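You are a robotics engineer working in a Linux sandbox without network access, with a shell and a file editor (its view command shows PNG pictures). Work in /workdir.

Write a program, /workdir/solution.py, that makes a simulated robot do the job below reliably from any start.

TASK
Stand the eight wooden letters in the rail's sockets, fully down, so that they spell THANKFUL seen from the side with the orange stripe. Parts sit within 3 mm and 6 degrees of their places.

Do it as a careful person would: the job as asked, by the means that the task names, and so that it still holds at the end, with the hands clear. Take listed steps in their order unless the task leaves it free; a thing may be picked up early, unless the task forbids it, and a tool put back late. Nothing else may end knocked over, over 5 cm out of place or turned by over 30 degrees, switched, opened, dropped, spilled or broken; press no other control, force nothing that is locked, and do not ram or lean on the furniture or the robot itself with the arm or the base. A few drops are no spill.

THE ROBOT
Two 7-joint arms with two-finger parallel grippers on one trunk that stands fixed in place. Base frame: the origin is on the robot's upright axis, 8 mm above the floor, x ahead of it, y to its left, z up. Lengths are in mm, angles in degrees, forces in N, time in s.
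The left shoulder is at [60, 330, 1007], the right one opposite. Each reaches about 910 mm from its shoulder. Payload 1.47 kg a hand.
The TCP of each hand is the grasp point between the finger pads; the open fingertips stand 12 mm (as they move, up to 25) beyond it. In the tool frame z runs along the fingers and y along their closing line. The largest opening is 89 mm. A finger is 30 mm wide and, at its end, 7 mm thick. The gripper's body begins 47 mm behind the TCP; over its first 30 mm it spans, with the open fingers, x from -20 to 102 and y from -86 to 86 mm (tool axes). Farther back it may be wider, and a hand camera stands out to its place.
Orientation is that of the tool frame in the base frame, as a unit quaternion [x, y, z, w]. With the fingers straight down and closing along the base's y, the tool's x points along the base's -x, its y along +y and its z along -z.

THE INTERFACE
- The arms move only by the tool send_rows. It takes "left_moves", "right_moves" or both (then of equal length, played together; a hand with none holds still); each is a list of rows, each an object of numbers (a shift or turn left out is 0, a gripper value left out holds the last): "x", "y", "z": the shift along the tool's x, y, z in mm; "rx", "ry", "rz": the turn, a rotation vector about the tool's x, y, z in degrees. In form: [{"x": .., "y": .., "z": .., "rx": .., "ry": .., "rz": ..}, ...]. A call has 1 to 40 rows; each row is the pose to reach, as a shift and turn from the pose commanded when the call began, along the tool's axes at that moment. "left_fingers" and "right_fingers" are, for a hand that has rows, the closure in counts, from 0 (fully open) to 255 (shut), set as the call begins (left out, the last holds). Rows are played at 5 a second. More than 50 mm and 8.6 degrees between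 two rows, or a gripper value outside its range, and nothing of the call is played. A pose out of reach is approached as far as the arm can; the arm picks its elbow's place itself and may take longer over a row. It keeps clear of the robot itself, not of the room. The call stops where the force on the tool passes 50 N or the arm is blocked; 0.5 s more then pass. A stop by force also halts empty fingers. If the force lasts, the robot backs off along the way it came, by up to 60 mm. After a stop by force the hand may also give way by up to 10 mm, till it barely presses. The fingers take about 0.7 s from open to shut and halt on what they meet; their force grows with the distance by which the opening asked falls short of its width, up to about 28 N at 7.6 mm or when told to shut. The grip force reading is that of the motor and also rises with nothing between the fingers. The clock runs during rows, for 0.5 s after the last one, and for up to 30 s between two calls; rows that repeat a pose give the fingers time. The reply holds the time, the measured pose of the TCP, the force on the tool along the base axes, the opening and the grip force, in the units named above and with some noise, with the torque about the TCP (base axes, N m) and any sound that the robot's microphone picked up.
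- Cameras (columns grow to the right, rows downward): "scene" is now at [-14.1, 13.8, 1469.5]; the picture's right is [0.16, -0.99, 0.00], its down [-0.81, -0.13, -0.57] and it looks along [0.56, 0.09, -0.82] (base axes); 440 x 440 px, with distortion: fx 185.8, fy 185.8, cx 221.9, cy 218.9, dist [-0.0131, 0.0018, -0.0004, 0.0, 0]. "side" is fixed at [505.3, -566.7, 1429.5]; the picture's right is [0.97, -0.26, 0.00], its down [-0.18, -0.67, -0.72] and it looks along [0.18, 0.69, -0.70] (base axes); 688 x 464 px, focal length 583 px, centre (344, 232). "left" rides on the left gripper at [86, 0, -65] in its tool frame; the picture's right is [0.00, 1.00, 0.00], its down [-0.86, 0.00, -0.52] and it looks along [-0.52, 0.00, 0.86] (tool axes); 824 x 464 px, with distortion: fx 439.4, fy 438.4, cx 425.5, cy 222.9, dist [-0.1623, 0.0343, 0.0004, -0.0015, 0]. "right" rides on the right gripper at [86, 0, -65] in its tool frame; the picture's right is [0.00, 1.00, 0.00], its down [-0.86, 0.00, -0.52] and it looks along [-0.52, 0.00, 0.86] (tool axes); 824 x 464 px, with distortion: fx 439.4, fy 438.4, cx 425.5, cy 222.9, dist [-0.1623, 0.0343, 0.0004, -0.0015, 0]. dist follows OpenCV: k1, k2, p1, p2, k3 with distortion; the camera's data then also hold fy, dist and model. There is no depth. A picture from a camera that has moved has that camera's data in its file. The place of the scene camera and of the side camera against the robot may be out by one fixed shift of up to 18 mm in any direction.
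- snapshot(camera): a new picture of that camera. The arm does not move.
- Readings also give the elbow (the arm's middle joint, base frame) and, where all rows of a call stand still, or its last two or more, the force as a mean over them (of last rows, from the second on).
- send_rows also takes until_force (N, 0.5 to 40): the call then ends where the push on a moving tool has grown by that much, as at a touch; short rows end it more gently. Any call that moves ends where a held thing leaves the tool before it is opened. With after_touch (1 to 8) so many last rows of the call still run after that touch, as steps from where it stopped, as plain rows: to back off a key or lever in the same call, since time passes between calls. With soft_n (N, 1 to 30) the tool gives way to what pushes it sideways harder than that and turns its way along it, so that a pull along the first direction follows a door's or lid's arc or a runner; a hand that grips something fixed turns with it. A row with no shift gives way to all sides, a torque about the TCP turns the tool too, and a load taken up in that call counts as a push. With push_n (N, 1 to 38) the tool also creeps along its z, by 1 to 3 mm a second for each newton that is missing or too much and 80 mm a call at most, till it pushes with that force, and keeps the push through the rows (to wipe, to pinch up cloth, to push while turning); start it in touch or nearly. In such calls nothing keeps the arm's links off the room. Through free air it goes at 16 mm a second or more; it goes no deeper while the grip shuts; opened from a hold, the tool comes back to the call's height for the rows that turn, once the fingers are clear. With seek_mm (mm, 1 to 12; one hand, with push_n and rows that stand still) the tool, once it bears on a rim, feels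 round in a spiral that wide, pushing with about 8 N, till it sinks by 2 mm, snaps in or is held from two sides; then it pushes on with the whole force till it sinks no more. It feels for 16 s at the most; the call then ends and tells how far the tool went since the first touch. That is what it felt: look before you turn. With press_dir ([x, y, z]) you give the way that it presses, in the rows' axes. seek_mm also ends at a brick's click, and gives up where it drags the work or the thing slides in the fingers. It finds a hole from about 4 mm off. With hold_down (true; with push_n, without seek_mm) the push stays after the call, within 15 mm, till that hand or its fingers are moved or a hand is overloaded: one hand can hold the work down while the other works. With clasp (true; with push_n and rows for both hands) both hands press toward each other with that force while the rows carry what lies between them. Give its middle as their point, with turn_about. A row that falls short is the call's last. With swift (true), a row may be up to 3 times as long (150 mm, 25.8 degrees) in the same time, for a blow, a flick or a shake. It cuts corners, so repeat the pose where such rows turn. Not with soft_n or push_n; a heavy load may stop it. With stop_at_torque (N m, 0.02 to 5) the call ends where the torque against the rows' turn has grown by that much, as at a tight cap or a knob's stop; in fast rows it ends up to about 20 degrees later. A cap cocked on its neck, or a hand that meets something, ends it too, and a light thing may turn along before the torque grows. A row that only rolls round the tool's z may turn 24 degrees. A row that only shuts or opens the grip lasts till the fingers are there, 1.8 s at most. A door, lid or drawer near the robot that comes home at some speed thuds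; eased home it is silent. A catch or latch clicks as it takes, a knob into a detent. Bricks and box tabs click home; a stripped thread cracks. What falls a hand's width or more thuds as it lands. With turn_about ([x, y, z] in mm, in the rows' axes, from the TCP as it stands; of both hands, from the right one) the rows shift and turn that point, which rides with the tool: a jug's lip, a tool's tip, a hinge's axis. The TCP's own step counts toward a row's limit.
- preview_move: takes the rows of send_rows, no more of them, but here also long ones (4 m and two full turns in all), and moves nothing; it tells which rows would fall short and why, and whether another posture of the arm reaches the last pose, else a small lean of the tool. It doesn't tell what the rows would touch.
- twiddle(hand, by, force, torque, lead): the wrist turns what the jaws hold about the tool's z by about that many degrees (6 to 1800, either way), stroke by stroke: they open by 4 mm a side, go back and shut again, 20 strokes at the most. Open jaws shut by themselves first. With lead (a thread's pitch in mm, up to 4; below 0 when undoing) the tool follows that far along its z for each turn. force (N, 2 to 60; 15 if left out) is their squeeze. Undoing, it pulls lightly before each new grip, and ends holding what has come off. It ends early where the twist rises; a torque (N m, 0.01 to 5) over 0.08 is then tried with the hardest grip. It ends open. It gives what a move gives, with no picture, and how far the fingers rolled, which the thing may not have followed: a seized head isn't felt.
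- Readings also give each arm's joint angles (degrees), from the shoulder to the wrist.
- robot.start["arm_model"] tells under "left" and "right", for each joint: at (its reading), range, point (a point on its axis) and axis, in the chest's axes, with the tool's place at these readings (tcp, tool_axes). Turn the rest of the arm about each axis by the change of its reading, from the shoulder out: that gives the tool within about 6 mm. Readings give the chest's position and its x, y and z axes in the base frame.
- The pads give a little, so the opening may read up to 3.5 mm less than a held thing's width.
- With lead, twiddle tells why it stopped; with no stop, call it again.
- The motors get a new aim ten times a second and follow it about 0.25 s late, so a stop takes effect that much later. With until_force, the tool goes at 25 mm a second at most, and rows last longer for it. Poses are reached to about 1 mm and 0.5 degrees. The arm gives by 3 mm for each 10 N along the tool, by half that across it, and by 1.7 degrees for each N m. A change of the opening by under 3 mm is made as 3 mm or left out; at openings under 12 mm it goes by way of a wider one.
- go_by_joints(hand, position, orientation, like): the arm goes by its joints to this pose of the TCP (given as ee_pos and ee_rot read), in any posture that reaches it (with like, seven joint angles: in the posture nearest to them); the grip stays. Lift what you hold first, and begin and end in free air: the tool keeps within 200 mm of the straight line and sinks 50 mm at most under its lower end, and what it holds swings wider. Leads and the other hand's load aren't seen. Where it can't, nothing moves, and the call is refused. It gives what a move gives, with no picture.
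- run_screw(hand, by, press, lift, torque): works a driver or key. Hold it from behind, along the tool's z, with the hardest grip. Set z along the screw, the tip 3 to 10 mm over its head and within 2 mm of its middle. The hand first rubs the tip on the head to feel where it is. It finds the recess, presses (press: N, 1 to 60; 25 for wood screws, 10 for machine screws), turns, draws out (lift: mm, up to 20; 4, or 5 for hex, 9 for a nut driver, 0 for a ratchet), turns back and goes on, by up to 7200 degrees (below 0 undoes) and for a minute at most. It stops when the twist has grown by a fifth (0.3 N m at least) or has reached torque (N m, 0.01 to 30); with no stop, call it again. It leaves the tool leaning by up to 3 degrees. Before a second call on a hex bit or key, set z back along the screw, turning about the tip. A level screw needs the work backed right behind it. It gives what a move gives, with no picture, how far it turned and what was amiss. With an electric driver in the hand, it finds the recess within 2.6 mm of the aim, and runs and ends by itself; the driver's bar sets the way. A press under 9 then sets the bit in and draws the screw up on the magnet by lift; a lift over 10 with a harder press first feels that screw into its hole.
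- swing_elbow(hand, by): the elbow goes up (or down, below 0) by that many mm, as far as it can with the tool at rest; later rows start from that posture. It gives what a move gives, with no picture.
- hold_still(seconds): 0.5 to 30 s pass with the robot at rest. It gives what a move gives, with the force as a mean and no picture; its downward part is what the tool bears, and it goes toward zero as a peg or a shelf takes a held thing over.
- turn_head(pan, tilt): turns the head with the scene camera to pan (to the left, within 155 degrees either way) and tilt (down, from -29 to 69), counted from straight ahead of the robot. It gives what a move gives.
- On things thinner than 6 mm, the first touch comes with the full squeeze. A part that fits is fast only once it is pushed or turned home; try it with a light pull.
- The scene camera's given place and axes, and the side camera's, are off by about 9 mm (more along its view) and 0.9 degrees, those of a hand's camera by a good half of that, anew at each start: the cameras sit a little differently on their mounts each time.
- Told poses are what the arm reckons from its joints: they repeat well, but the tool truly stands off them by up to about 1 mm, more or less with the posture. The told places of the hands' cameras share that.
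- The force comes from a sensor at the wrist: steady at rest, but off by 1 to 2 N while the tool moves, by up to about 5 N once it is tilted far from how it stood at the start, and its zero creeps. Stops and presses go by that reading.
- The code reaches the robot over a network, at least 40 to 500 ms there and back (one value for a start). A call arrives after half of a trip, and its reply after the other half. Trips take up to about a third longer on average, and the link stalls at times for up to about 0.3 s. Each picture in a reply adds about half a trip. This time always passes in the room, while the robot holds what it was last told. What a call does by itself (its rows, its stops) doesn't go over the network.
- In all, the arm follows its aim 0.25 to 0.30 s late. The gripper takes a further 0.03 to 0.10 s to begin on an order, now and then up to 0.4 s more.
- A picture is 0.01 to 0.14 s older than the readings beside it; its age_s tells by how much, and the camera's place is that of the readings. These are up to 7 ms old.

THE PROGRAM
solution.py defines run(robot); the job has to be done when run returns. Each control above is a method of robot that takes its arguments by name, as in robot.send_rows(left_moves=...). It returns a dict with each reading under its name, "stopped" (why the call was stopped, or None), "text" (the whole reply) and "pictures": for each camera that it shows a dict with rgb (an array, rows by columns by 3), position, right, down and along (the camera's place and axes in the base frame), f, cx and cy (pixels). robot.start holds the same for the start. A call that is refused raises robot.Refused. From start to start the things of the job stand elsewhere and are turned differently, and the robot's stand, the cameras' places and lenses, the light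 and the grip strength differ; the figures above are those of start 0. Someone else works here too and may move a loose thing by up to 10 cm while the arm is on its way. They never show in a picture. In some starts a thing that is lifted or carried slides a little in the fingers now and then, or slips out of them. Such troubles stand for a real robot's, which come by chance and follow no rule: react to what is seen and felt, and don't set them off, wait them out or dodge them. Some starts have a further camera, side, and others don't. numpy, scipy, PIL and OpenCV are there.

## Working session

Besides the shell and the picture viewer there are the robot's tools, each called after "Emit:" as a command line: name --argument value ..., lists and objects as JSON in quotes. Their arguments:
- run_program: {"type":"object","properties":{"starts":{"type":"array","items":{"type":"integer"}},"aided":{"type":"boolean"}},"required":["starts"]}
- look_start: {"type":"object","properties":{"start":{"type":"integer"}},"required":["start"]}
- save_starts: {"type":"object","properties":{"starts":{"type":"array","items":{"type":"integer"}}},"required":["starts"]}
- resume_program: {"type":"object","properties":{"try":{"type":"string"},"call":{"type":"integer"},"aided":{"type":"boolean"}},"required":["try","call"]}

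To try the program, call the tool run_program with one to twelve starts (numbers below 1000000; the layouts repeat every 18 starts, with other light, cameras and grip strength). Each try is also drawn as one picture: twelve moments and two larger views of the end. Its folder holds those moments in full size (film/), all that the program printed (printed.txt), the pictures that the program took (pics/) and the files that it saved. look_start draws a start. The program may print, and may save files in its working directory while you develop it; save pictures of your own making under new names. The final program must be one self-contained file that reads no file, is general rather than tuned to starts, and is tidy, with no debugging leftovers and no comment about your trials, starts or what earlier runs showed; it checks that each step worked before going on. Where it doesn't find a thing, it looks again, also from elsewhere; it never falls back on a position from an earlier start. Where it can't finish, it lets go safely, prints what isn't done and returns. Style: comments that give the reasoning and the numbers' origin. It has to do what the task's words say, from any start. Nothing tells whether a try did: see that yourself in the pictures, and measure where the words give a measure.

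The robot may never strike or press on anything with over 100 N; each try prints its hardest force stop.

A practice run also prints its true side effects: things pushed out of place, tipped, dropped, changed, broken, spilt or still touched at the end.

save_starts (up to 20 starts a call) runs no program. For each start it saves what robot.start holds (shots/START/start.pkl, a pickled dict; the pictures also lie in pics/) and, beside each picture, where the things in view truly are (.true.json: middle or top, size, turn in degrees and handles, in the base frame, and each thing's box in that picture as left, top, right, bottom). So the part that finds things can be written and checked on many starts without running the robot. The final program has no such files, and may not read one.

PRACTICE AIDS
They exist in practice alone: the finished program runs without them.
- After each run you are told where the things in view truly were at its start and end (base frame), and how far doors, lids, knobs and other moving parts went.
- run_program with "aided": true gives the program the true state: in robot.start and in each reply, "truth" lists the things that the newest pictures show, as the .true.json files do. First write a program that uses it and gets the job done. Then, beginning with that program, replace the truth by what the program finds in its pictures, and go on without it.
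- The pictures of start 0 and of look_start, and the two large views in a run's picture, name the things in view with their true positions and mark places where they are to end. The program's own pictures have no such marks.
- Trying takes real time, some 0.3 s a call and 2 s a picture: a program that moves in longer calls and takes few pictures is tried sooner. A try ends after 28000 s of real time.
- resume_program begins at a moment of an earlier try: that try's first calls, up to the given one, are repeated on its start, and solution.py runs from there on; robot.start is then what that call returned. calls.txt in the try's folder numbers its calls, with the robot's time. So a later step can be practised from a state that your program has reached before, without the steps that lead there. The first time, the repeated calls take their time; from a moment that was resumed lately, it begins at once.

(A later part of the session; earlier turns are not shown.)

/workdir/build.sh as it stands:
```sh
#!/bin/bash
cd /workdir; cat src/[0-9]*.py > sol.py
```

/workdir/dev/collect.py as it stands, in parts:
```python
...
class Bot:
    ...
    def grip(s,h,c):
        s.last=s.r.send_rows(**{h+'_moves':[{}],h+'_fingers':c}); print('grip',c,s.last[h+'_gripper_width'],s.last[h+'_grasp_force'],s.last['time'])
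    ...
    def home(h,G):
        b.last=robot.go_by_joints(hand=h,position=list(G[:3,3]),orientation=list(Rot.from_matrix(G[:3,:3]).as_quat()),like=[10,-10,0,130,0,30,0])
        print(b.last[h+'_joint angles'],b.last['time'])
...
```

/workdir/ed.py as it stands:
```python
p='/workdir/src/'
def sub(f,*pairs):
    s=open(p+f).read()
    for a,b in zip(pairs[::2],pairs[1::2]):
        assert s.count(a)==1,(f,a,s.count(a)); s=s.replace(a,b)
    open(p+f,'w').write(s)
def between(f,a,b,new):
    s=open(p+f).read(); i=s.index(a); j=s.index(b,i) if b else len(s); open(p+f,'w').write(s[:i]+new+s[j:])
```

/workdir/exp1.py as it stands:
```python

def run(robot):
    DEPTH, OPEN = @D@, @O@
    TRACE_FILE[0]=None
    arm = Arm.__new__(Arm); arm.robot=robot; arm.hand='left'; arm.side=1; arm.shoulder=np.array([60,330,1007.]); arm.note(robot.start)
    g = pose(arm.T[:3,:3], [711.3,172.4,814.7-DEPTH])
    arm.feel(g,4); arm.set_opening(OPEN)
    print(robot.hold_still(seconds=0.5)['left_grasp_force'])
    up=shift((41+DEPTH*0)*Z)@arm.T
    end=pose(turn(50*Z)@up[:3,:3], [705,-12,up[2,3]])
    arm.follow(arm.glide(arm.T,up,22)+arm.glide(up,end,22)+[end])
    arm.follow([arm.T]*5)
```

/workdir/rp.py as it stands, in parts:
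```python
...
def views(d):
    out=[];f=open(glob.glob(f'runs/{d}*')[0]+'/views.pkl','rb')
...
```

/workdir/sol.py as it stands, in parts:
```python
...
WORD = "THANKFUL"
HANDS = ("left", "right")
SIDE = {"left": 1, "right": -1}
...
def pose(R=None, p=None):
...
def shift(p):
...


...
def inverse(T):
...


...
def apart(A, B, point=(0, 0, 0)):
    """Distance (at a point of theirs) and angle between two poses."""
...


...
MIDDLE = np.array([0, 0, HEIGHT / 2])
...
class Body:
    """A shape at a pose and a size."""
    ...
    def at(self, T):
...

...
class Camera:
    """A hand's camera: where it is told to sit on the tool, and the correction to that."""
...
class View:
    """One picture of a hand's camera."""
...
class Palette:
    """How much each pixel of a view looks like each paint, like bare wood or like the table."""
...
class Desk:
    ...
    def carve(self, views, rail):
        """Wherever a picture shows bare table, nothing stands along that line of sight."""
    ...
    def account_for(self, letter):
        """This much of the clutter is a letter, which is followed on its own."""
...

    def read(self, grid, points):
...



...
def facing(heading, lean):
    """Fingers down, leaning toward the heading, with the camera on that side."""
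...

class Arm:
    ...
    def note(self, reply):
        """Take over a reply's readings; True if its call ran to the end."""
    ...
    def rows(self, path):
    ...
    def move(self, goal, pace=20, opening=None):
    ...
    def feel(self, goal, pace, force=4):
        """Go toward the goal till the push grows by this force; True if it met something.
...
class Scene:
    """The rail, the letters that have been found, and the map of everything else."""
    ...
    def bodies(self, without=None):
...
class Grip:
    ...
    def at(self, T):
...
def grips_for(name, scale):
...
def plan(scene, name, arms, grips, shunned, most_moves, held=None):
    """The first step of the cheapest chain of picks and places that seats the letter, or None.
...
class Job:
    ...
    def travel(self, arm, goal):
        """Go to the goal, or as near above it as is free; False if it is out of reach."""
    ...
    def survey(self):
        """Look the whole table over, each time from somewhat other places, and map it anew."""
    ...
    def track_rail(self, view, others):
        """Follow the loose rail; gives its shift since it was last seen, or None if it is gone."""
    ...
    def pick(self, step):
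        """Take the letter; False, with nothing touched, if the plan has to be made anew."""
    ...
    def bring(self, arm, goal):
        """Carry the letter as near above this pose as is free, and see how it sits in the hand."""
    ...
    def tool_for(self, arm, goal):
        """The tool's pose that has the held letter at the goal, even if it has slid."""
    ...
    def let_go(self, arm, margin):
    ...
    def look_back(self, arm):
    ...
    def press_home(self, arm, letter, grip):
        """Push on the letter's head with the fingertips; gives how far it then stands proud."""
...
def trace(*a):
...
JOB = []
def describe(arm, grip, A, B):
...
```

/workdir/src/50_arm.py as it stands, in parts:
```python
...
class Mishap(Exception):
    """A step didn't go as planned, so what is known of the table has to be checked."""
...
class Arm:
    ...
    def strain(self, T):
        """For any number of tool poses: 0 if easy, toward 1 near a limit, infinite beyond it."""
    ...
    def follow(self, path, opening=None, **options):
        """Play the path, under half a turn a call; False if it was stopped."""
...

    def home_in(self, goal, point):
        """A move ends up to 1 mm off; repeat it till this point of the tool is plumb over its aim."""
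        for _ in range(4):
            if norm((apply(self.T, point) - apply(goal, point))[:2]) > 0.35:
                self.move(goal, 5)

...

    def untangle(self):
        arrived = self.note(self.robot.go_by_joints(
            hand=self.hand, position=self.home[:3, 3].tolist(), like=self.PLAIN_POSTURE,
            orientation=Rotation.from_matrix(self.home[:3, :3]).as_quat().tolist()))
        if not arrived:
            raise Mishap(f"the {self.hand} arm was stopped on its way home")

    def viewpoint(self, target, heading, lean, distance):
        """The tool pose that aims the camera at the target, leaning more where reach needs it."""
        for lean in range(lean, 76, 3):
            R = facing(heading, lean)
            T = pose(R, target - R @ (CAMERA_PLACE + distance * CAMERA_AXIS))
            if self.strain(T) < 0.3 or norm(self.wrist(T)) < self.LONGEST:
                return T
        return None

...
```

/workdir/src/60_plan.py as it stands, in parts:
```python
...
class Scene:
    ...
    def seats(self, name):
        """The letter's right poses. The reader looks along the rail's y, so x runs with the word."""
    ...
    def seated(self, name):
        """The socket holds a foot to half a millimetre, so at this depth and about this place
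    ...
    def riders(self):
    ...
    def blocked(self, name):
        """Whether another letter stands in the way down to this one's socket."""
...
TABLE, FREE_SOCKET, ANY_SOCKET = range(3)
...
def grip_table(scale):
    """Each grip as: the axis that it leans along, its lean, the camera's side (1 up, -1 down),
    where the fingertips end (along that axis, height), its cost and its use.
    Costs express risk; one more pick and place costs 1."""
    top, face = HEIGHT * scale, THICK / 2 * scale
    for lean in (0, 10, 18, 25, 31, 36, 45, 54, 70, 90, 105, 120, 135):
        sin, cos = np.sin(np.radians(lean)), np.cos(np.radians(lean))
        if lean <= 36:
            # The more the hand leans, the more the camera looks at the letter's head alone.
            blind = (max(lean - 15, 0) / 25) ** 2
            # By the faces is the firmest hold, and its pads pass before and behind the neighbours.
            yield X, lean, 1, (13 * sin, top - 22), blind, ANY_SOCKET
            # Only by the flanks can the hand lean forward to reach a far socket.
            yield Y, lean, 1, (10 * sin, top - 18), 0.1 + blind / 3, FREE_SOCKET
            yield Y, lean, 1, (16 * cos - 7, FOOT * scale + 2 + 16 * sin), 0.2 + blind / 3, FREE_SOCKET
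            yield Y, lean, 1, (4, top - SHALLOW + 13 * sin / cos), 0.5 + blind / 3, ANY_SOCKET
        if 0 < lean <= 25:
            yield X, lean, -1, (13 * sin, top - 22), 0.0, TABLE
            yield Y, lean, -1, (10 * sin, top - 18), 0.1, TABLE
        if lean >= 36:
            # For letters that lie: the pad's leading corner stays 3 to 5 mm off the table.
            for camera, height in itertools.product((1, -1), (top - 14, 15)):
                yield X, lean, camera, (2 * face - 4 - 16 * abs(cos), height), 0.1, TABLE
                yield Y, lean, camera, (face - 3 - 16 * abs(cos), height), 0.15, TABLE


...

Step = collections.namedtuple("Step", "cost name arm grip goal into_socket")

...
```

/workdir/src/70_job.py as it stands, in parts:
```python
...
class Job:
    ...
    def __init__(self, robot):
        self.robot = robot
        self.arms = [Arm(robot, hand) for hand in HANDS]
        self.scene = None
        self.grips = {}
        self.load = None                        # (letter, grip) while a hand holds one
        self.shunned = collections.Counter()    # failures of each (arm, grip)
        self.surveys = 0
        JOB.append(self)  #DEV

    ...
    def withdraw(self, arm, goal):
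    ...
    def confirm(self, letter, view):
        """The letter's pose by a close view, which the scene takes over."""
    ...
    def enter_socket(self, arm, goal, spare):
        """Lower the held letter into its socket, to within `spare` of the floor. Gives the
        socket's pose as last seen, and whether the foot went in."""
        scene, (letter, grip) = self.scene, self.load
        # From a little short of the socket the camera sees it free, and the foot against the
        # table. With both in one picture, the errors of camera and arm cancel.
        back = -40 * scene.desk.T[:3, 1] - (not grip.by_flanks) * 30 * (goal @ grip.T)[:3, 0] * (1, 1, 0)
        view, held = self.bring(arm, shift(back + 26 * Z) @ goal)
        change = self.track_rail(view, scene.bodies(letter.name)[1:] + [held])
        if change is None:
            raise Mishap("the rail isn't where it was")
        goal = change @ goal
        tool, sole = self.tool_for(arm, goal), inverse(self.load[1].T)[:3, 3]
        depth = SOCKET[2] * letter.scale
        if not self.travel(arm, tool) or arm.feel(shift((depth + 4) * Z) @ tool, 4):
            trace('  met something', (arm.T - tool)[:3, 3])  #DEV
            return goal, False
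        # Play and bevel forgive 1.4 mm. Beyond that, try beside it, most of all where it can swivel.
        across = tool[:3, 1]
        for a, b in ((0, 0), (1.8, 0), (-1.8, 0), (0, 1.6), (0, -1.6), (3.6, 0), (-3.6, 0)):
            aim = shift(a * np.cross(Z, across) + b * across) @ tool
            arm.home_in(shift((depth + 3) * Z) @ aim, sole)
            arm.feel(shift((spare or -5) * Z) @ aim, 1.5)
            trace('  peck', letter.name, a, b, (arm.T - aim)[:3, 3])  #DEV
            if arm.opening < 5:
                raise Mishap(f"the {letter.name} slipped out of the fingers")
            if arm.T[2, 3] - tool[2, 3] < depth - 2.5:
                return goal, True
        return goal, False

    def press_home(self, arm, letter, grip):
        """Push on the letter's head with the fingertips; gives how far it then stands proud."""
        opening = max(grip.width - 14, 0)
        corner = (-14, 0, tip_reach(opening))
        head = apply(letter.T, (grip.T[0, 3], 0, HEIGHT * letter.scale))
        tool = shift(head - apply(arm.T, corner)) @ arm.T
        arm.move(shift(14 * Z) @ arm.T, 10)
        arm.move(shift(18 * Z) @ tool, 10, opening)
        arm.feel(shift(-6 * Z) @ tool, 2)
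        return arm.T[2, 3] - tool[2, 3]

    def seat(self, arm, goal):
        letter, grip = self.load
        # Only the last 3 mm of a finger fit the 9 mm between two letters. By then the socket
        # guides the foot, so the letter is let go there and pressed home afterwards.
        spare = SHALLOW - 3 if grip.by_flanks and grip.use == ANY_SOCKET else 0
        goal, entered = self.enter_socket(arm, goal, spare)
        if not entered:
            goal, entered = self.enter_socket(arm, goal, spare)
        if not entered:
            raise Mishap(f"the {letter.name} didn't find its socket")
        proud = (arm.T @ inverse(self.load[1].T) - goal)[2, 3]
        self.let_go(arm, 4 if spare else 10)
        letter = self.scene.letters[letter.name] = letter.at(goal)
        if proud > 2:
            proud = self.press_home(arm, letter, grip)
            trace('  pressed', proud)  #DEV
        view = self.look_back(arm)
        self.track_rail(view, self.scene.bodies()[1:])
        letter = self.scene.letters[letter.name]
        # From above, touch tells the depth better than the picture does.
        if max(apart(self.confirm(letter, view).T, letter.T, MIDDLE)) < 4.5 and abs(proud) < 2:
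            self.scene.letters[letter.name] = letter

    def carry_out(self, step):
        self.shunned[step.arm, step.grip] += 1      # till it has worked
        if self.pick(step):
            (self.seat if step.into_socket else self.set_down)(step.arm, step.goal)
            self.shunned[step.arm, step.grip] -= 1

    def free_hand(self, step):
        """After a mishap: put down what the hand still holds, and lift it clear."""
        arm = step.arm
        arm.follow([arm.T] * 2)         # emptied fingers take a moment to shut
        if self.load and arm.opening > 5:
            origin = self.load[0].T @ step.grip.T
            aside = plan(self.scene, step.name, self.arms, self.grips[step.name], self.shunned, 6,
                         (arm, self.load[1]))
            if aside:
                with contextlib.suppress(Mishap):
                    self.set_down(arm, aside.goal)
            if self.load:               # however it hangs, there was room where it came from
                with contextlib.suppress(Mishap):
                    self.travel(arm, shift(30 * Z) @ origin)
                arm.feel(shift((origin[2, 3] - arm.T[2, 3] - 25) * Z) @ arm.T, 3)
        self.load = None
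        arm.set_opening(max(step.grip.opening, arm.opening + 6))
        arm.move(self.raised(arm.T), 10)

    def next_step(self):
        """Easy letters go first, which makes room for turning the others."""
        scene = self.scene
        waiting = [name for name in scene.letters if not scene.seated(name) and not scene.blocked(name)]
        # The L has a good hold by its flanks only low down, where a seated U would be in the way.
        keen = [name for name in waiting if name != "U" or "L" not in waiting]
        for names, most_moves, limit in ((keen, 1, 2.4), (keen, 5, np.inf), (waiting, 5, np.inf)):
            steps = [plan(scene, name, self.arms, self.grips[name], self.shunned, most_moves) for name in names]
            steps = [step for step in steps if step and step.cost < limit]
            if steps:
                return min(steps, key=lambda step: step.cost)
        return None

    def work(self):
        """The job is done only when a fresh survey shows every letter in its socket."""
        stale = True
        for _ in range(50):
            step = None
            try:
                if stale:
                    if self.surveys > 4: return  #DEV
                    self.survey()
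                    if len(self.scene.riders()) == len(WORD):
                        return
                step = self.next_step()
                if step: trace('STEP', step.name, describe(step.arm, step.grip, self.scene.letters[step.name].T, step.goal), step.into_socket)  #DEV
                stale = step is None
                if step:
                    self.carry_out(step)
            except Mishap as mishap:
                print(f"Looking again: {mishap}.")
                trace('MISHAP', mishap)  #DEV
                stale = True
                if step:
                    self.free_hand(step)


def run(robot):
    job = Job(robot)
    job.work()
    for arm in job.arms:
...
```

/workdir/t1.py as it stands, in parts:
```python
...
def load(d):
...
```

Emit:
resume_program --try "010_start5" --call 289

```text
start 5: the program ran to its end; ended at 542 s after 5 calls; force stops 0; side effects: none; picture: runs/011_start5/film.png
truly, at the start (base frame, mm): letter rail middle [737.0, -136.0, 746.0], turned 84.0 degrees; wooden letter middle [569.0, -213.0, 765.0], turned -154.0 degrees; wooden letter middle [661.0, -2.0, 741.0], turned -118.0 degrees; wooden letter middle [602.0, -274.0, 765.0], turned 117.0 degrees; wooden letter middle [683.0, 72.0, 765.0], turned -128.0 degrees; wooden letter middle [592.0, 140.0, 765.0], turned 18.0 degrees; wooden letter middle [594.0, -364.0, 765.0], turned -69.0 degrees; wooden letter middle [716.0, 168.0, 765.0], turned -125.0 degrees; wooden letter middle [646.0, -150.0, 741.0], turned -105.0 degrees; small wooden pumpkin middle [576.0, -466.0, 748.0], turned -132.0 degrees; large wooden pumpkin middle [674.0, -488.0, 754.0], turned -42.0 degrees
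truly, at the end (base frame, mm): letter rail middle [736.0, -136.0, 746.0], turned 84.0 degrees; wooden letter middle [717.0, -307.0, 780.0], turned -96.0 degrees; wooden letter middle [722.0, -259.0, 780.0], turned -96.0 degrees; wooden letter middle [728.0, -209.0, 780.0], turned -96.0 degrees; wooden letter middle [733.0, -160.0, 780.0], turned 84.0 degrees; wooden letter middle [592.0, 140.0, 765.0], turned 18.0 degrees; wooden letter middle [744.0, -62.0, 780.0], turned 84.0 degrees; wooden letter middle [731.0, 192.0, 751.0], turned -107.0 degrees; wooden letter middle [755.0, 36.0, 780.0], turned 84.0 degrees; thread spool middle [842.0, 134.0, 754.0], turned -7.0 degrees; thread spool middle [893.0, 135.0, 754.0], turned -7.0 degrees; thread spool middle [942.0, 121.0, 754.0], turned -7.0 degrees; leaflet middle [897.0, -130.0, 861.0], turned -96.0 degrees; thread spool middle [992.0, 123.0, 754.0], turned -7.0 degrees; small wooden pumpkin middle [576.0, -466.0, 748.0], turned -132.0 degrees; large wooden pumpkin middle [674.0, -488.0, 754.0], turned -42.0 degrees
    l 532.70 [710.9 171.4 842.9] 54.00 [-0.4, -0.1, 0.0] [ 23  34 -12  99  35  27 -48] 
    l 535.30 [711.3 173.2 814.2] 54.00 [-0.5, -0.2, 0.1] [ 22  37 -10  99  37  24 -51] 
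    l 536.90 [711.4 173.2 814.4] 39.90 [-0.4, -0.3, 0.2] [ 22  37 -10  99  37  24 -51] 
3.5
    l 540.20 [709.4  81.9 856.5] 38.00 [-0.1, 0.4, 0.2] [ 45  40 -29  91  23  30  -1] stopped in row 7 (left hand): the held thing left the tool; the commanded pose is now the measured one
    l 542.00 [709.2  81.6 856.3] 38.00 [-0.3, -0.2, 0.1] [ 45  40 -28  92  23  30  -1]
```

```bash
cd /workdir && mk(){ cat sol.py exp1.py | sed "s/@D@/$1/;s/@O@/$2/" > solution.py; }; mk 14 0
```

```text
(no output)
```

Emit:
resume_program --try "010_start5" --call 289

```text
start 5: the program ran to its end; ended at 544 s after 5 calls; force stops 0; side effects: word u is still touched; picture: runs/012_start5/film.png
truly, at the start (base frame, mm): letter rail middle [737.0, -136.0, 746.0], turned 84.0 degrees; wooden letter middle [569.0, -213.0, 765.0], turned -154.0 degrees; wooden letter middle [661.0, -2.0, 741.0], turned -118.0 degrees; wooden letter middle [602.0, -274.0, 765.0], turned 117.0 degrees; wooden letter middle [683.0, 72.0, 765.0], turned -128.0 degrees; wooden letter middle [592.0, 140.0, 765.0], turned 18.0 degrees; wooden letter middle [594.0, -364.0, 765.0], turned -69.0 degrees; wooden letter middle [716.0, 168.0, 765.0], turned -125.0 degrees; wooden letter middle [646.0, -150.0, 741.0], turned -105.0 degrees; small wooden pumpkin middle [576.0, -466.0, 748.0], turned -132.0 degrees; large wooden pumpkin middle [674.0, -488.0, 754.0], turned -42.0 degrees
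truly, at the end (base frame, mm): letter rail middle [736.0, -136.0, 746.0], turned 84.0 degrees; wooden letter middle [717.0, -307.0, 780.0], turned -96.0 degrees; wooden letter middle [722.0, -259.0, 780.0], turned -96.0 degrees; wooden letter middle [728.0, -209.0, 780.0], turned -96.0 degrees; wooden letter middle [733.0, -160.0, 780.0], turned 84.0 degrees; wooden letter middle [592.0, 140.0, 765.0], turned 18.0 degrees; wooden letter middle [744.0, -62.0, 780.0], turned 84.0 degrees; wooden letter middle [710.0, -11.0, 807.0], turned -74.0 degrees; wooden letter middle [755.0, 36.0, 780.0], turned 84.0 degrees; thread spool middle [842.0, 134.0, 754.0], turned -7.0 degrees; leaflet middle [897.0, -130.0, 861.0], turned -96.0 degrees; thread spool middle [893.0, 135.0, 754.0], turned -7.0 degrees; thread spool middle [942.0, 121.0, 754.0], turned -7.0 degrees; small wooden pumpkin middle [576.0, -466.0, 748.0], turned -132.0 degrees; thread spool middle [992.0, 123.0, 754.0], turned -7.0 degrees; large wooden pumpkin middle [674.0, -488.0, 754.0], turned -42.0 degrees
    l 532.70 [710.9 171.4 842.9] 54.00 [-0.4, -0.1, 0.0] [ 23  34 -12  99  35  27 -48] 
    l 535.90 [711.7 173.3 800.1] 54.00 [-0.4, -0.2, 0.2] [ 21  38  -9  99  37  22 -52] 
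    l 537.40 [711.8 173.4 800.4] 39.90 [-0.4, -0.2, 0.1] [ 21  38  -9  99  37  22 -52] 
19.9
    l 541.90 [704.1 -12.9 842.1] 39.90 [-0.3, -0.1, -0.1] [ 60  57 -43  73  23  43  38] 
    l 543.70 [704.2 -12.6 842.1] 39.90 [-0.3, -0.1, 0.0] [ 60  57 -43  73  23  43  38]
```

```bash
cd /workdir && mk(){ cat sol.py exp1.py | sed "s/@D@/$1/;s/@O@/$2/" > solution.py; }; mk 0 0
```

```text
(no output)
```

Emit:
resume_program --try "010_start5" --call 289

```text
start 5: the program ran to its end; ended at 543 s after 5 calls; force stops 0; side effects: word u is still touched; picture: runs/013_start5/film.png
truly, at the start (base frame, mm): letter rail middle [737.0, -136.0, 746.0], turned 84.0 degrees; wooden letter middle [569.0, -213.0, 765.0], turned -154.0 degrees; wooden letter middle [661.0, -2.0, 741.0], turned -118.0 degrees; wooden letter middle [602.0, -274.0, 765.0], turned 117.0 degrees; wooden letter middle [683.0, 72.0, 765.0], turned -128.0 degrees; wooden letter middle [592.0, 140.0, 765.0], turned 18.0 degrees; wooden letter middle [594.0, -364.0, 765.0], turned -69.0 degrees; wooden letter middle [716.0, 168.0, 765.0], turned -125.0 degrees; wooden letter middle [646.0, -150.0, 741.0], turned -105.0 degrees; small wooden pumpkin middle [576.0, -466.0, 748.0], turned -132.0 degrees; large wooden pumpkin middle [674.0, -488.0, 754.0], turned -42.0 degrees
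truly, at the end (base frame, mm): letter rail middle [736.0, -136.0, 746.0], turned 84.0 degrees; wooden letter middle [717.0, -307.0, 780.0], turned -96.0 degrees; wooden letter middle [722.0, -259.0, 780.0], turned -96.0 degrees; wooden letter middle [728.0, -209.0, 780.0], turned -96.0 degrees; wooden letter middle [733.0, -160.0, 780.0], turned 84.0 degrees; wooden letter middle [592.0, 140.0, 765.0], turned 18.0 degrees; wooden letter middle [744.0, -62.0, 780.0], turned 84.0 degrees; wooden letter middle [712.0, -11.0, 806.0], turned -74.0 degrees; wooden letter middle [755.0, 36.0, 780.0], turned 84.0 degrees; leaflet middle [897.0, -130.0, 861.0], turned -96.0 degrees; thread spool middle [842.0, 134.0, 754.0], turned -7.0 degrees; thread spool middle [893.0, 135.0, 754.0], turned -7.0 degrees; thread spool middle [942.0, 121.0, 754.0], turned -7.0 degrees; small wooden pumpkin middle [576.0, -466.0, 748.0], turned -132.0 degrees; thread spool middle [992.0, 123.0, 754.0], turned -7.0 degrees; large wooden pumpkin middle [674.0, -488.0, 754.0], turned -42.0 degrees
    l 532.70 [710.9 171.4 842.9] 54.00 [-0.4, -0.1, 0.0] [ 23  34 -12  99  35  27 -48] 
    l 535.30 [711.3 173.2 814.2] 54.00 [-0.5, -0.2, 0.1] [ 22  37 -10  99  37  24 -51] 
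    l 537.00 [711.4 173.2 814.4] 39.90 [-0.4, -0.1, 0.2] [ 22  37 -10  99  37  24 -50] 
19.9
    l 541.50 [705.1 -12.6 855.5] 39.90 [-0.3, 0.0, -0.2] [ 59  55 -43  72  21  44  39] 
    l 543.30 [705.1 -12.3 855.6] 39.90 [-0.3, 0.0, -0.2] [ 59  55 -43  72  21  44  39]
```

```bash
cd /workdir && cat > restore.py <<'E'

def restore(robot, run, index, survey=slice(2,10)):
    import glob
    P=[];f=open(glob.glob(f'/workdir/runs/{run}*')[0]+'/views.pkl','rb')
    while True:
        try: P.append(pickle.load(f))
        except EOFError: break
    job=Job.__new__(Job);job.robot=robot;job.arms=[];job.load=None;job.shunned=collections.Counter();job.surveys=1;JOB.append(job)
    r=robot.hold_still(seconds=0.5)
    for h in HANDS:
        a=Arm.__new__(Arm);a.robot=robot;a.hand=h;a.side=SIDE[h];a.note(r);a.shoulder=np.array(r['chest position'])+(60,330*a.side,0)
        p=[p for p in P if p['hand']==h][-1];c=a.camera=Camera.__new__(Camera);c.told=p['told'];c.correction=p['correction'];c.table_colour=p['table']
        a.home = pose(facing(0, 25), a.shoulder + (420, -50 * a.side, 55));a.berth = pose(facing(0, 15), a.shoulder + (360, 120 * a.side, 25))
        job.arms.append(a)
    cams={a.hand:a.camera for a in job.arms}
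    V=[View(dict(p,rgb=cv2.imdecode(p['rgb'],1)),cams[p['hand']],p['opening']) for p in P[survey]]
    rail=Body('rail',*P[survey.stop]['rail']);sc=job.scene=Scene(rail)
    for v in V: v.palette=Palette(v,sc.desk.front)
    sc.desk.carve(V,rail)
    for n,T in P[survey.stop]['letters'].items(): sc.desk.account_for(Body(n,T,rail.scale))
    sc.rail=Body('rail',*P[index]['rail']);sc.letters={n:Body(n,T,rail.scale) for n,T in P[index]['letters'].items()}
    job.grips={n:grips_for(n,rail.scale) for n in WORD}
    return job
E
cat > exp2.py <<'E'

def run(robot):
    job=restore(robot,'010_start5',43)
    sc=job.scene
    step=plan(sc,'U',job.arms,job.grips['U'],job.shunned,1);arm=step.arm
    job.pick(step);letter,grip=job.load;goal=step.goal
    view,held=job.bring(arm,shift(-40*sc.desk.T[:3,1]+26*Z)@goal)
    goal=job.track_rail(view,sc.bodies('U')[1:]+[held])@goal
    tool=job.tool_for(arm,goal);depth=14*letter.scale
    job.travel(arm,tool)
    for off in ((2,0,0),(-1.5,1.5,0),(0,-1.5,0),(-3,0,0)):
        aim=shift(off)@tool
        arm.move(shift((depth+6)*Z)@pose(tool[:3,:3],[*arm.T[:2,3],tool[2,3]]),5)
        arm.move(shift((depth+3)*Z)@aim,5)
        arm.feel(shift(7*Z)@aim,1.5);a=(arm.T-tool)[:3,3]
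        r=robot.send_rows(**arm.rows([arm.T]*2),push_n=5,seek_mm=5,press_dir=(-arm.T[2,:3]).tolist());arm.note(r)
        print(off,a,(arm.T-tool)[:3,3],r['time'],r['left_ft_force'],r['stopped'],'|',[l for l in r['text'].split('\n') if not l.startswith(('left','right','time','chest','head'))])
    arm.move(shift((tool[2,3]+7-arm.T[2,3])*Z)@arm.T,5)
    job.let_go(arm,4);print(job.press_home(arm,letter.at(goal),grip))
    job.look_back(arm)
E
cat sol.py restore.py exp2.py > solution.py
```

```text
(no output)
```

Emit:
resume_program --try "010_start5" --call 289

```text
start 5: the program ran to its end; ended at 646 s after 37 calls; force stops 0; side effects: none; picture: runs/014_start5/film.png
truly, at the start (base frame, mm): letter rail middle [737.0, -136.0, 746.0], turned 84.0 degrees; wooden letter middle [569.0, -213.0, 765.0], turned -154.0 degrees; wooden letter middle [661.0, -2.0, 741.0], turned -118.0 degrees; wooden letter middle [602.0, -274.0, 765.0], turned 117.0 degrees; wooden letter middle [683.0, 72.0, 765.0], turned -128.0 degrees; wooden letter middle [592.0, 140.0, 765.0], turned 18.0 degrees; wooden letter middle [594.0, -364.0, 765.0], turned -69.0 degrees; wooden letter middle [716.0, 168.0, 765.0], turned -125.0 degrees; wooden letter middle [646.0, -150.0, 741.0], turned -105.0 degrees; small wooden pumpkin middle [576.0, -466.0, 748.0], turned -132.0 degrees; large wooden pumpkin middle [674.0, -488.0, 754.0], turned -42.0 degrees
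truly, at the end (base frame, mm): letter rail middle [740.0, -134.0, 746.0], turned 82.0 degrees; wooden letter middle [717.0, -306.0, 780.0], turned -98.0 degrees; wooden letter middle [723.0, -257.0, 780.0], turned -98.0 degrees; wooden letter middle [731.0, -208.0, 780.0], turned -98.0 degrees; wooden letter middle [737.0, -159.0, 780.0], turned 82.0 degrees; wooden letter middle [592.0, 140.0, 765.0], turned 18.0 degrees; wooden letter middle [751.0, -61.0, 780.0], turned 82.0 degrees; wooden letter middle [793.0, -4.0, 768.0], turned -92.0 degrees; wooden letter middle [764.0, 38.0, 780.0], turned 82.0 degrees; leaflet middle [897.0, -130.0, 861.0], turned -96.0 degrees; thread spool middle [842.0, 134.0, 754.0], turned -7.0 degrees; thread spool middle [893.0, 135.0, 754.0], turned -7.0 degrees; thread spool middle [942.0, 121.0, 754.0], turned -7.0 degrees; thread spool middle [992.0, 123.0, 754.0], turned -7.0 degrees; small wooden pumpkin middle [576.0, -466.0, 748.0], turned -132.0 degrees; large wooden pumpkin middle [674.0, -488.0, 754.0], turned -42.0 degrees
(2, 0, 0) [ 2.55  0.28 12.78] [-0.65  1.88 -2.22] 565.8 [-0.4, 0.0, 0.7] stopped in row 2 (left hand): it sank and bears again, or is held from two sides; the commanded pose is now the measured one | ['the left tool went since the first touch: [-3.3, 1.7, -15.0]', 'stopped in row 2 (left hand): it sank and bears again, or is held from two sides; the commanded pose is now the measured one']
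(-1.5, 1.5, 0) [-1.75  1.48  6.98] [ 4.15  2.48 -0.22] 589.4 [-1.1, 3.1, 5.5] None | ['the left tool went since the first touch: [5.3, 0.8, -1.2]']
(0, -1.5, 0) [ 0.15 -1.42 14.78] [-2.45  2.98 12.88] 611.8 [-1.7, -1.7, 5.1] None | ['the left tool went since the first touch: [-3.0, 4.3, -1.8]']
(-3, 0, 0) [-2.65 -0.22 12.68] [-5.45  4.88 11.58] 634.3 [-1.1, -2.7, 4.3] None | ['the left tool went since the first touch: [-2.7, 5.1, -1.2]']
8.234403879676961
```

```bash
cd /workdir && python - <<'E'
from ed import *
sub('50_arm.py','''    def home_in(''','''    def seek(self, radius):
        """Bear down lightly and feel round for a hole."""
        self.follow([self.T] * 2, push_n=5, seek_mm=radius, press_dir=(-self.T[2, :3]).tolist())

    def home_in(''')
between('50_arm.py','    def untangle','    def viewpoint','''    def untangle(self):
        """Go home in the plain posture. If that is refused, the present one has to do."""
        with contextlib.suppress(self.robot.Refused):
            arrived = self.note(self.robot.go_by_joints(
                hand=self.hand, position=self.home[:3, 3].tolist(), like=self.PLAIN_POSTURE,
                orientation=Rotation.from_matrix(self.home[:3, :3]).as_quat().tolist()))
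            if not arrived:
                raise Mishap(f"the {self.hand} arm was stopped on its way home")

''')
sub('60_plan.py','0.5 + blind / 3, ANY_SOCKET','1.1 + blind / 3, ANY_SOCKET',
'''Step = collections''','''def neighbours(name):
    index = WORD.index(name)
    return set(WORD[max(index - 1, 0):index + 2]) - {name}


def first_comers(scene, arms, grips):
    """The letters to seat before their neighbours, so that the most of them get a deep grip."""
    gains = {}
    for name in WORD:
        if not any(map(scene.seated, {name} | neighbours(name))):
            free, tight = (min([5] + [grip.cost + arm.strain(seat @ grip.T) for grip in grips[name]
                                      if grip.use == use for seat in scene.seats(name) for arm in arms])
                           for use in (FREE_SOCKET, ANY_SOCKET))
            gains[name] = tight - free - 0.3        # a small gain isn't worth a fixed order
    choices = [set(names) for count in range(5) for names in itertools.combinations(gains, count)]
    return max((names for names in choices if not any(names & neighbours(name) for name in names)),
               key=lambda names: sum(gains[name] for name in names))


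Step = collections''')
between('70_job.py','        # Play and bevel forgive','    def press_home','''        arm.home_in(shift((depth + 3) * Z) @ tool, sole)
        arm.feel(shift((spare or -5) * Z) @ tool, 1.5, 6)
        trace('  peck', letter.name, 0, 0, (arm.T - tool)[:3, 3])  #DEV
        if arm.opening > 5 and arm.T[2, 3] - tool[2, 3] > spare + 2:    # on the rim, or askew
            arm.seek(3)
            trace('  peck', letter.name, 1, 0, (arm.T - tool)[:3, 3])  #DEV
        if arm.opening < 5:
            raise Mishap(f"the {letter.name} slipped out of the fingers")
        short = arm.T[2, 3] - tool[2, 3]
        if spare and short < spare - 1:
            arm.move(shift((spare - short) * Z) @ arm.T, 3)
        # On the rim, the bevel and the give of pads and arm can feign a depth of 3 mm.
        return goal, short < depth - 4.5

''')
between('70_job.py','        goal, entered = self.enter_socket(arm, goal, spare)\n        if not entered:\n            goal','    def carry_out','''        for _ in range(3):
            goal, entered = self.enter_socket(arm, goal, spare)
            if entered:
                break
        else:
            raise Mishap(f"the {letter.name} didn't find its socket")
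        proud = (arm.T @ inverse(self.load[1].T) - goal)[2, 3]
        self.let_go(arm, 4 if spare else 10)
        self.scene.letters[letter.name] = letter.at(goal)
        if spare:
            proud = self.press_home(arm, letter.at(goal), grip)
            trace('  pressed', proud)  #DEV
        view = self.look_back(arm)
        self.track_rail(view, self.scene.bodies()[1:])
        letter = self.scene.letters[letter.name]
        # From above, touch tells the depth better than the picture does.
        if max(apart(self.confirm(letter, view).T, letter.T, MIDDLE)) < 4.5 and -3.5 < proud < 2.2:
            self.scene.letters[letter.name] = letter
        if not self.scene.seated(letter.name):
            raise Mishap(f"the {letter.name} doesn't seem to be fully down")

''')
between('70_job.py','    def next_step',None,'''    def next_step(self):
        """Easy letters go first, which makes room for turning the others."""
        scene = self.scene
        waiting = [name for name in scene.letters if not scene.seated(name) and not scene.blocked(name)]
        first = first_comers(scene, self.arms, self.grips)
        due = [name for name in waiting if not first & neighbours(name)]
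        for names, most_moves, limit in ((due, 1, 2.1), (due, 5, np.inf), (waiting, 5, np.inf)):
            steps = [plan(scene, name, self.arms, self.grips[name], self.shunned, most_moves) for name in names]
            steps = [step for step in steps if step and step.cost < limit]
            if steps:
                return min(steps, key=lambda step: step.cost)
        return None

    def work(self):
        """True once a fresh survey shows every letter in its socket."""
        stale, fruitless = True, 0
        for _ in range(60):         # an untroubled job takes some 15 steps
            step = None
            try:
                if stale:
                    fruitless += 1
                    if fruitless > 6:
                        break
                    self.survey()
                    if len(self.scene.riders()) == len(WORD):
                        return True
                step = self.next_step()
                if step: trace('STEP', step.name, describe(step.arm, step.grip, self.scene.letters[step.name].T, step.goal), step.into_socket)  #DEV
                stale = step is None
                if step and self.carry_out(step):
                    fruitless = 0
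            except self.troubles as trouble:
                print(f"Looking again: {trouble}.")
                trace('MISHAP', trouble)  #DEV
                stale = True
                if step:
                    self.free_hand(step)
        return False


def run(robot):
    job = Job(robot)
    done = job.work()
    if job.scene:
        for arm in job.arms:
            with contextlib.suppress(*job.troubles):
                job.withdraw(arm, arm.berth)
    if done:
        print(f"Done: {WORD} stands in the rail.")
    else:
        left_out = [name for name in WORD if not (job.scene and job.scene.seated(name))]
        print("Not done:", f"{', '.join(left_out)} not seated." if left_out else "the last check.")
''')
sub('70_job.py','''        if self.pick(step):
            (self.seat if step.into_socket else self.set_down)(step.arm, step.goal)
            self.shunned[step.arm, step.grip] -= 1
''','''        if not self.pick(step):
            return False
        (self.seat if step.into_socket else self.set_down)(step.arm, step.goal)
        self.shunned[step.arm, step.grip] -= 1
        return True
''','''        self.robot = robot
''','''        self.troubles = Mishap, robot.Refused
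''','''                with contextlib.suppress(Mishap):
                    self.set_down''','''                with contextlib.suppress(*self.troubles):
                    self.set_down''','''                with contextlib.suppress(Mishap):
                    self.travel''','''                with contextlib.suppress(*self.troubles):
                    self.travel''')
E
sed -i 's/job.robot=robot;/job.troubles=Mishap,robot.Refused;/' restore.py; ./build.sh; cat t5.py; python t5.py 0 1 2 3 4 5 > v/a.txt 2>&1 & python t5.py 6 7 8 9 10 11 > v/b.txt 2>&1; wait; cut -c1-260 v/a.txt v/b.txt
```

```text
# offline planning on all layouts with true poses
from t1 import *
import sol,collections
from tr import truth
sol.TRACE_FILE[0]=''
class Fake: pass
dirs={int(d[14:])%18:d for d in glob.glob('runs/005_*')}
for s in map(int,sys.argv[1:]):
    V,rail,tr=calibrated(dirs[s]);B=true_bodies(tr,rail.T[2,3],rail.scale)
    r=Fake();r.start=pickle.load(open(f'shots/{s}/start.pkl','rb'));arms=[Arm(r,h) for h in HANDS]
    sc=Scene(rail)
    for v in V: v.palette=Palette(v,sc.desk.front)
    sc.desk.carve(V,rail); sc.letters=B
    for b in B.values(): sc.desk.account_for(b)
    G={n:grips_for(n,rail.scale) for n in WORD};t=time.time();out=[]
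    while not all(map(sc.seated,WORD)):
        todo=[n for n in WORD if not sc.seated(n) and (n!="U" or sc.seated("L"))]
        for m in (1,4):
            P=[p for p in (plan(sc,n,arms,G[n],collections.Counter(),m) for n in todo) if p and (m>1 or p.cost<2.4)]
            if P: break
        if not P: out.append('STUCK %s'%todo);break
        p=min(P,key=lambda p:p.cost)
        out.append(f"{p.name}{p.cost:.1f} "+(describe(p.arm,p.grip,sc.letters[p.name].T,p.goal) if not p.into_socket else describe(p.arm,p.grip,p.goal,p.goal)[:6]))
        sc.letters[p.name]=sc.letters[p.name].at(p.goal)
    print(s,len(out),round(time.time()-t),'s:',' | '.join(out))
0 14 33 s: F1.5 r W31f | N1.5 l W25f | A1.6 l T25a | K2.6 l W31a | T2.6 r T10a 708,-250/t10 r21>662,-66/t10 r-41 | T1.2 l T18a | H4.4 l W90t 660,166/t0 r29>667,185/t0 r-92 | H3.0 l W54t 664,171/t36 r-77>638,155/t54 r64 | H1.2 l T18a | L5.2 r W105t 649,12/t15 r
1 12 15 s: A1.1 r T18a | K1.2 r T10a | T1.3 l T18a | F1.5 r T0a  | N1.7 r T10a | L4.2 r W90t 577,-212/t0 r-34>566,-266/t0 r-37 | L2.9 r W54t 578,-273/t36 r-29>564,-261/t54 r-57 | L1.2 r T0a  | U1.2 r T10a | H4.2 l W90t 598,-17/t0 r34>613,7/t0 r-75 | H2.9 r W45
2 12 17 s: A1.1 r T0a  | K1.1 r T0a  | T1.2 r T10a | F1.2 r T0a  | N1.3 r T0a  | H4.2 r W90t 544,-98/t0 r-33>560,-198/t0 r45 | H2.8 r W54t 567,-185/t36 r35>557,-164/t54 r-69 | H1.1 r T0a  | L4.7 r W90t 554,-275/t0 r9>553,-255/t0 r51 | L3.0 r W54t 560,-243/t36 
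3 13 26 s: F1.1 r T10a | T1.3 l W18f | K1.5 r T10a | A1.7 r W25f | N2.6 l T10a 602,154/t10 r-71>627,-19/t10 r34 | N1.2 r T18a | L4.3 r W90t 584,-117/t0 r-29>600,-214/t0 r63 | L2.9 r W54t 603,-201/t36 r50>586,-189/t54 r-64 | L1.2 r T0a  | U1.7 r T25a | H4.9 r W
4 12 19 s: N1.2 l T10a | F1.2 r T0a  | A1.3 r T18a | K1.3 r T0a  | T1.5 r W25f | H4.3 r W90t 530,15/t0 r-64>584,67/t0 r83 | H2.8 l W45t 560,108/t45 r-50>562,61/t45 r-75 | H1.1 l T0a  | L4.3 r W90t 559,-58/t0 r-31>547,-202/t0 r-45 | L2.9 r W54t 559,-209/t36 r-3
5 14 30 s: T1.2 r T0a  | A1.2 r T10a | F1.4 r T18a | N2.6 l T10a 682,70/t10 r78>606,-62/t10 r-57 | N1.2 r T18a | K2.7 l W0f 592,140/t0 r-52>638,100/t0 r-23 | K1.2 r T18a | H4.5 l W105t 639,10/t15 r1>658,3/t15 r-82 | H3.0 r W45t 643,-57/t45 r64>628,-215/t45 r63
6 13 40 s: N1.2 l T18a | A1.5 l T18a | T2.5 l W0a  | K2.5 l W18a | F3.4 r T10a 687,-219/t10 r64>682,-106/t10 r-37 | F2.1 l T31a | H4.3 l W105t 605,176/t15 r59>623,177/t15 r-81 | H2.8 l W54t 623,157/t36 r-61>606,205/t54 r-47 | H1.1 l T10a | L5.2 l W105t 615,91/
7 12 16 s: F1.2 r W18f | N1.3 l W25f | T1.5 l T25a | A2.3 r T31a | K2.4 r W18a | H4.4 r W105t 579,34/t15 r-31>617,89/t15 r57 | H2.9 l W45t 617,149/t45 r-89>612,89/t45 r-66 | H1.2 l T18a | L4.5 r W70t 613,-93/t20 r-52>629,-154/t20 r-70 | L3.0 r W54t 632,-159/t3
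8 12 20 s: N1.2 r W18f | F1.2 r W10f | T1.4 l W25f | A1.4 r T18a | K1.5 r T0a  | L4.2 r W90t 564,-192/t0 r-41>584,-230/t0 r49 | L2.9 r W54t 591,-217/t36 r38>576,-204/t54 r-63 | L1.2 r T0a  | U2.5 r W31a | H5.3 l W105t 586,27/t15 r14>647,56/t15 r-86 | H3.9 r W4
9 12 20 s: F1.2 r T0a  | A1.2 r T0a  | T1.2 r T0a  | N1.2 r T0a  | K1.2 r T0a  | H4.4 l W90t 535,-87/t0 r32>585,-67/t0 r-68 | H2.9 r W45t 572,-115/t45 r69>577,-65/t45 r62 | H1.1 r T0a  | L4.3 r W90t 580,-176/t0 r-22>605,-134/t0 r70 | L2.9 r W54t 605,-120/t36 r
10 12 19 s: A1.1 l T10a | K1.1 r T10a | N1.2 r T18a | F1.3 r T10a | T1.3 r W25f | H4.2 l W90t 555,114/t0 r46>562,194/t0 r-60 | H2.8 l W54t 566,180/t36 r-47>549,166/t54 r70 | H1.1 l T0a  | L4.4 r W90t 561,-70/t0 r-19>590,-184/t0 r-60 | L2.9 r W54t 600,-194/t36 
11 14 28 s: F1.2 r W18f | K1.7 r T25a | A1.8 r W25f | T2.9 r T18a 621,-315/t18 r-59>638,137/t18 r7 | T1.3 l W25f | N3.5 l T10a 679,67/t10 r-22>691,82/t10 r39 | N2.3 r T31a | L4.4 r W90t 627,-137/t0 r-21>644,-195/t0 r-73 | L3.0 r W54t 651,-207/t36 r-60>636,-199
```

```bash
cd /workdir && python - <<'E'
s=open('t5.py').read()
i=s.index('        todo=');j=s.index('        sc.letters[p.name]=')
s=s[:i]+'''        job=Job.__new__(Job);job.scene=sc;job.arms=arms;job.grips=G;job.shunned=collections.Counter();p=job.next_step()
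        if not p: out.append('STUCK');break
        out.append(p.name+(':'+describe(p.arm,p.grip,p.goal,p.goal).split()[1] if p.into_socket else ''))
'''+s[j:].replace("' | '","' '")
open('t5.py','w').write(s)
E
python t5.py 0 1 2 3 4 5 > v/a.txt 2>&1 & python t5.py 6 7 8 9 10 11 > v/b.txt 2>&1; wait; cut -c1-260 v/a.txt v/b.txt
```

```text
0 14 35 s: F:W31f N:W25f A:T25a K:W31a T T:T18a H H H:T18a L L L:W31f U U:W31a
1 12 18 s: A:T18a U:T10a K:T10a T:T18a F:T0a N:T10a H H H:T18a L L L:T0a
2 12 19 s: A:T0a K:T0a U:T0a T:T10a F:T0a N:T0a H H H:T0a L L L:T0a
3 13 33 s: F:T10a K:T10a U:T25a N N:T18a H H H:W18f T:W18a A:W25a L L L:T0a
4 12 18 s: N:T10a U:T18a F:T0a A:T18a K:T0a T:W25f H H H:T0a L L L:T0a
5 14 37 s: T:T0a A:T10a F:T18a N N:T18a K K:T18a H H H:T10a L L L:W25f U:W25a
6 13 41 s: N:T18a A:T18a T:W0a F F:W25f K:W18a H H H:T10a L L L:W25f U:W36a
7 12 32 s: F:W18f U:T18a N:W25f T:T25a A:T31a K:W18a H H H:T18a L L L:T10a
8 12 27 s: N:W18f F:W10f T:W25f A:T18a K:T0a U:W31a L L L:T0a H H H:T31a
9 12 18 s: F:T0a A:T0a T:T0a N:T0a K:T0a U:T18a H H H:T0a L L L:T10a
10 12 26 s: A:T10a K:T10a N:T18a F:T10a T:W25f U:W31a H H H:T10a L L L:T0a
11 14 23 s: U:W18f K:W18f F:T18a A:W25f T T:W25f N N:T31a L L L:T10a H H H:W25a
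```

```bash
cd /workdir && ./build.sh && cp sol.py solution.py
```

```text
(no output)
```

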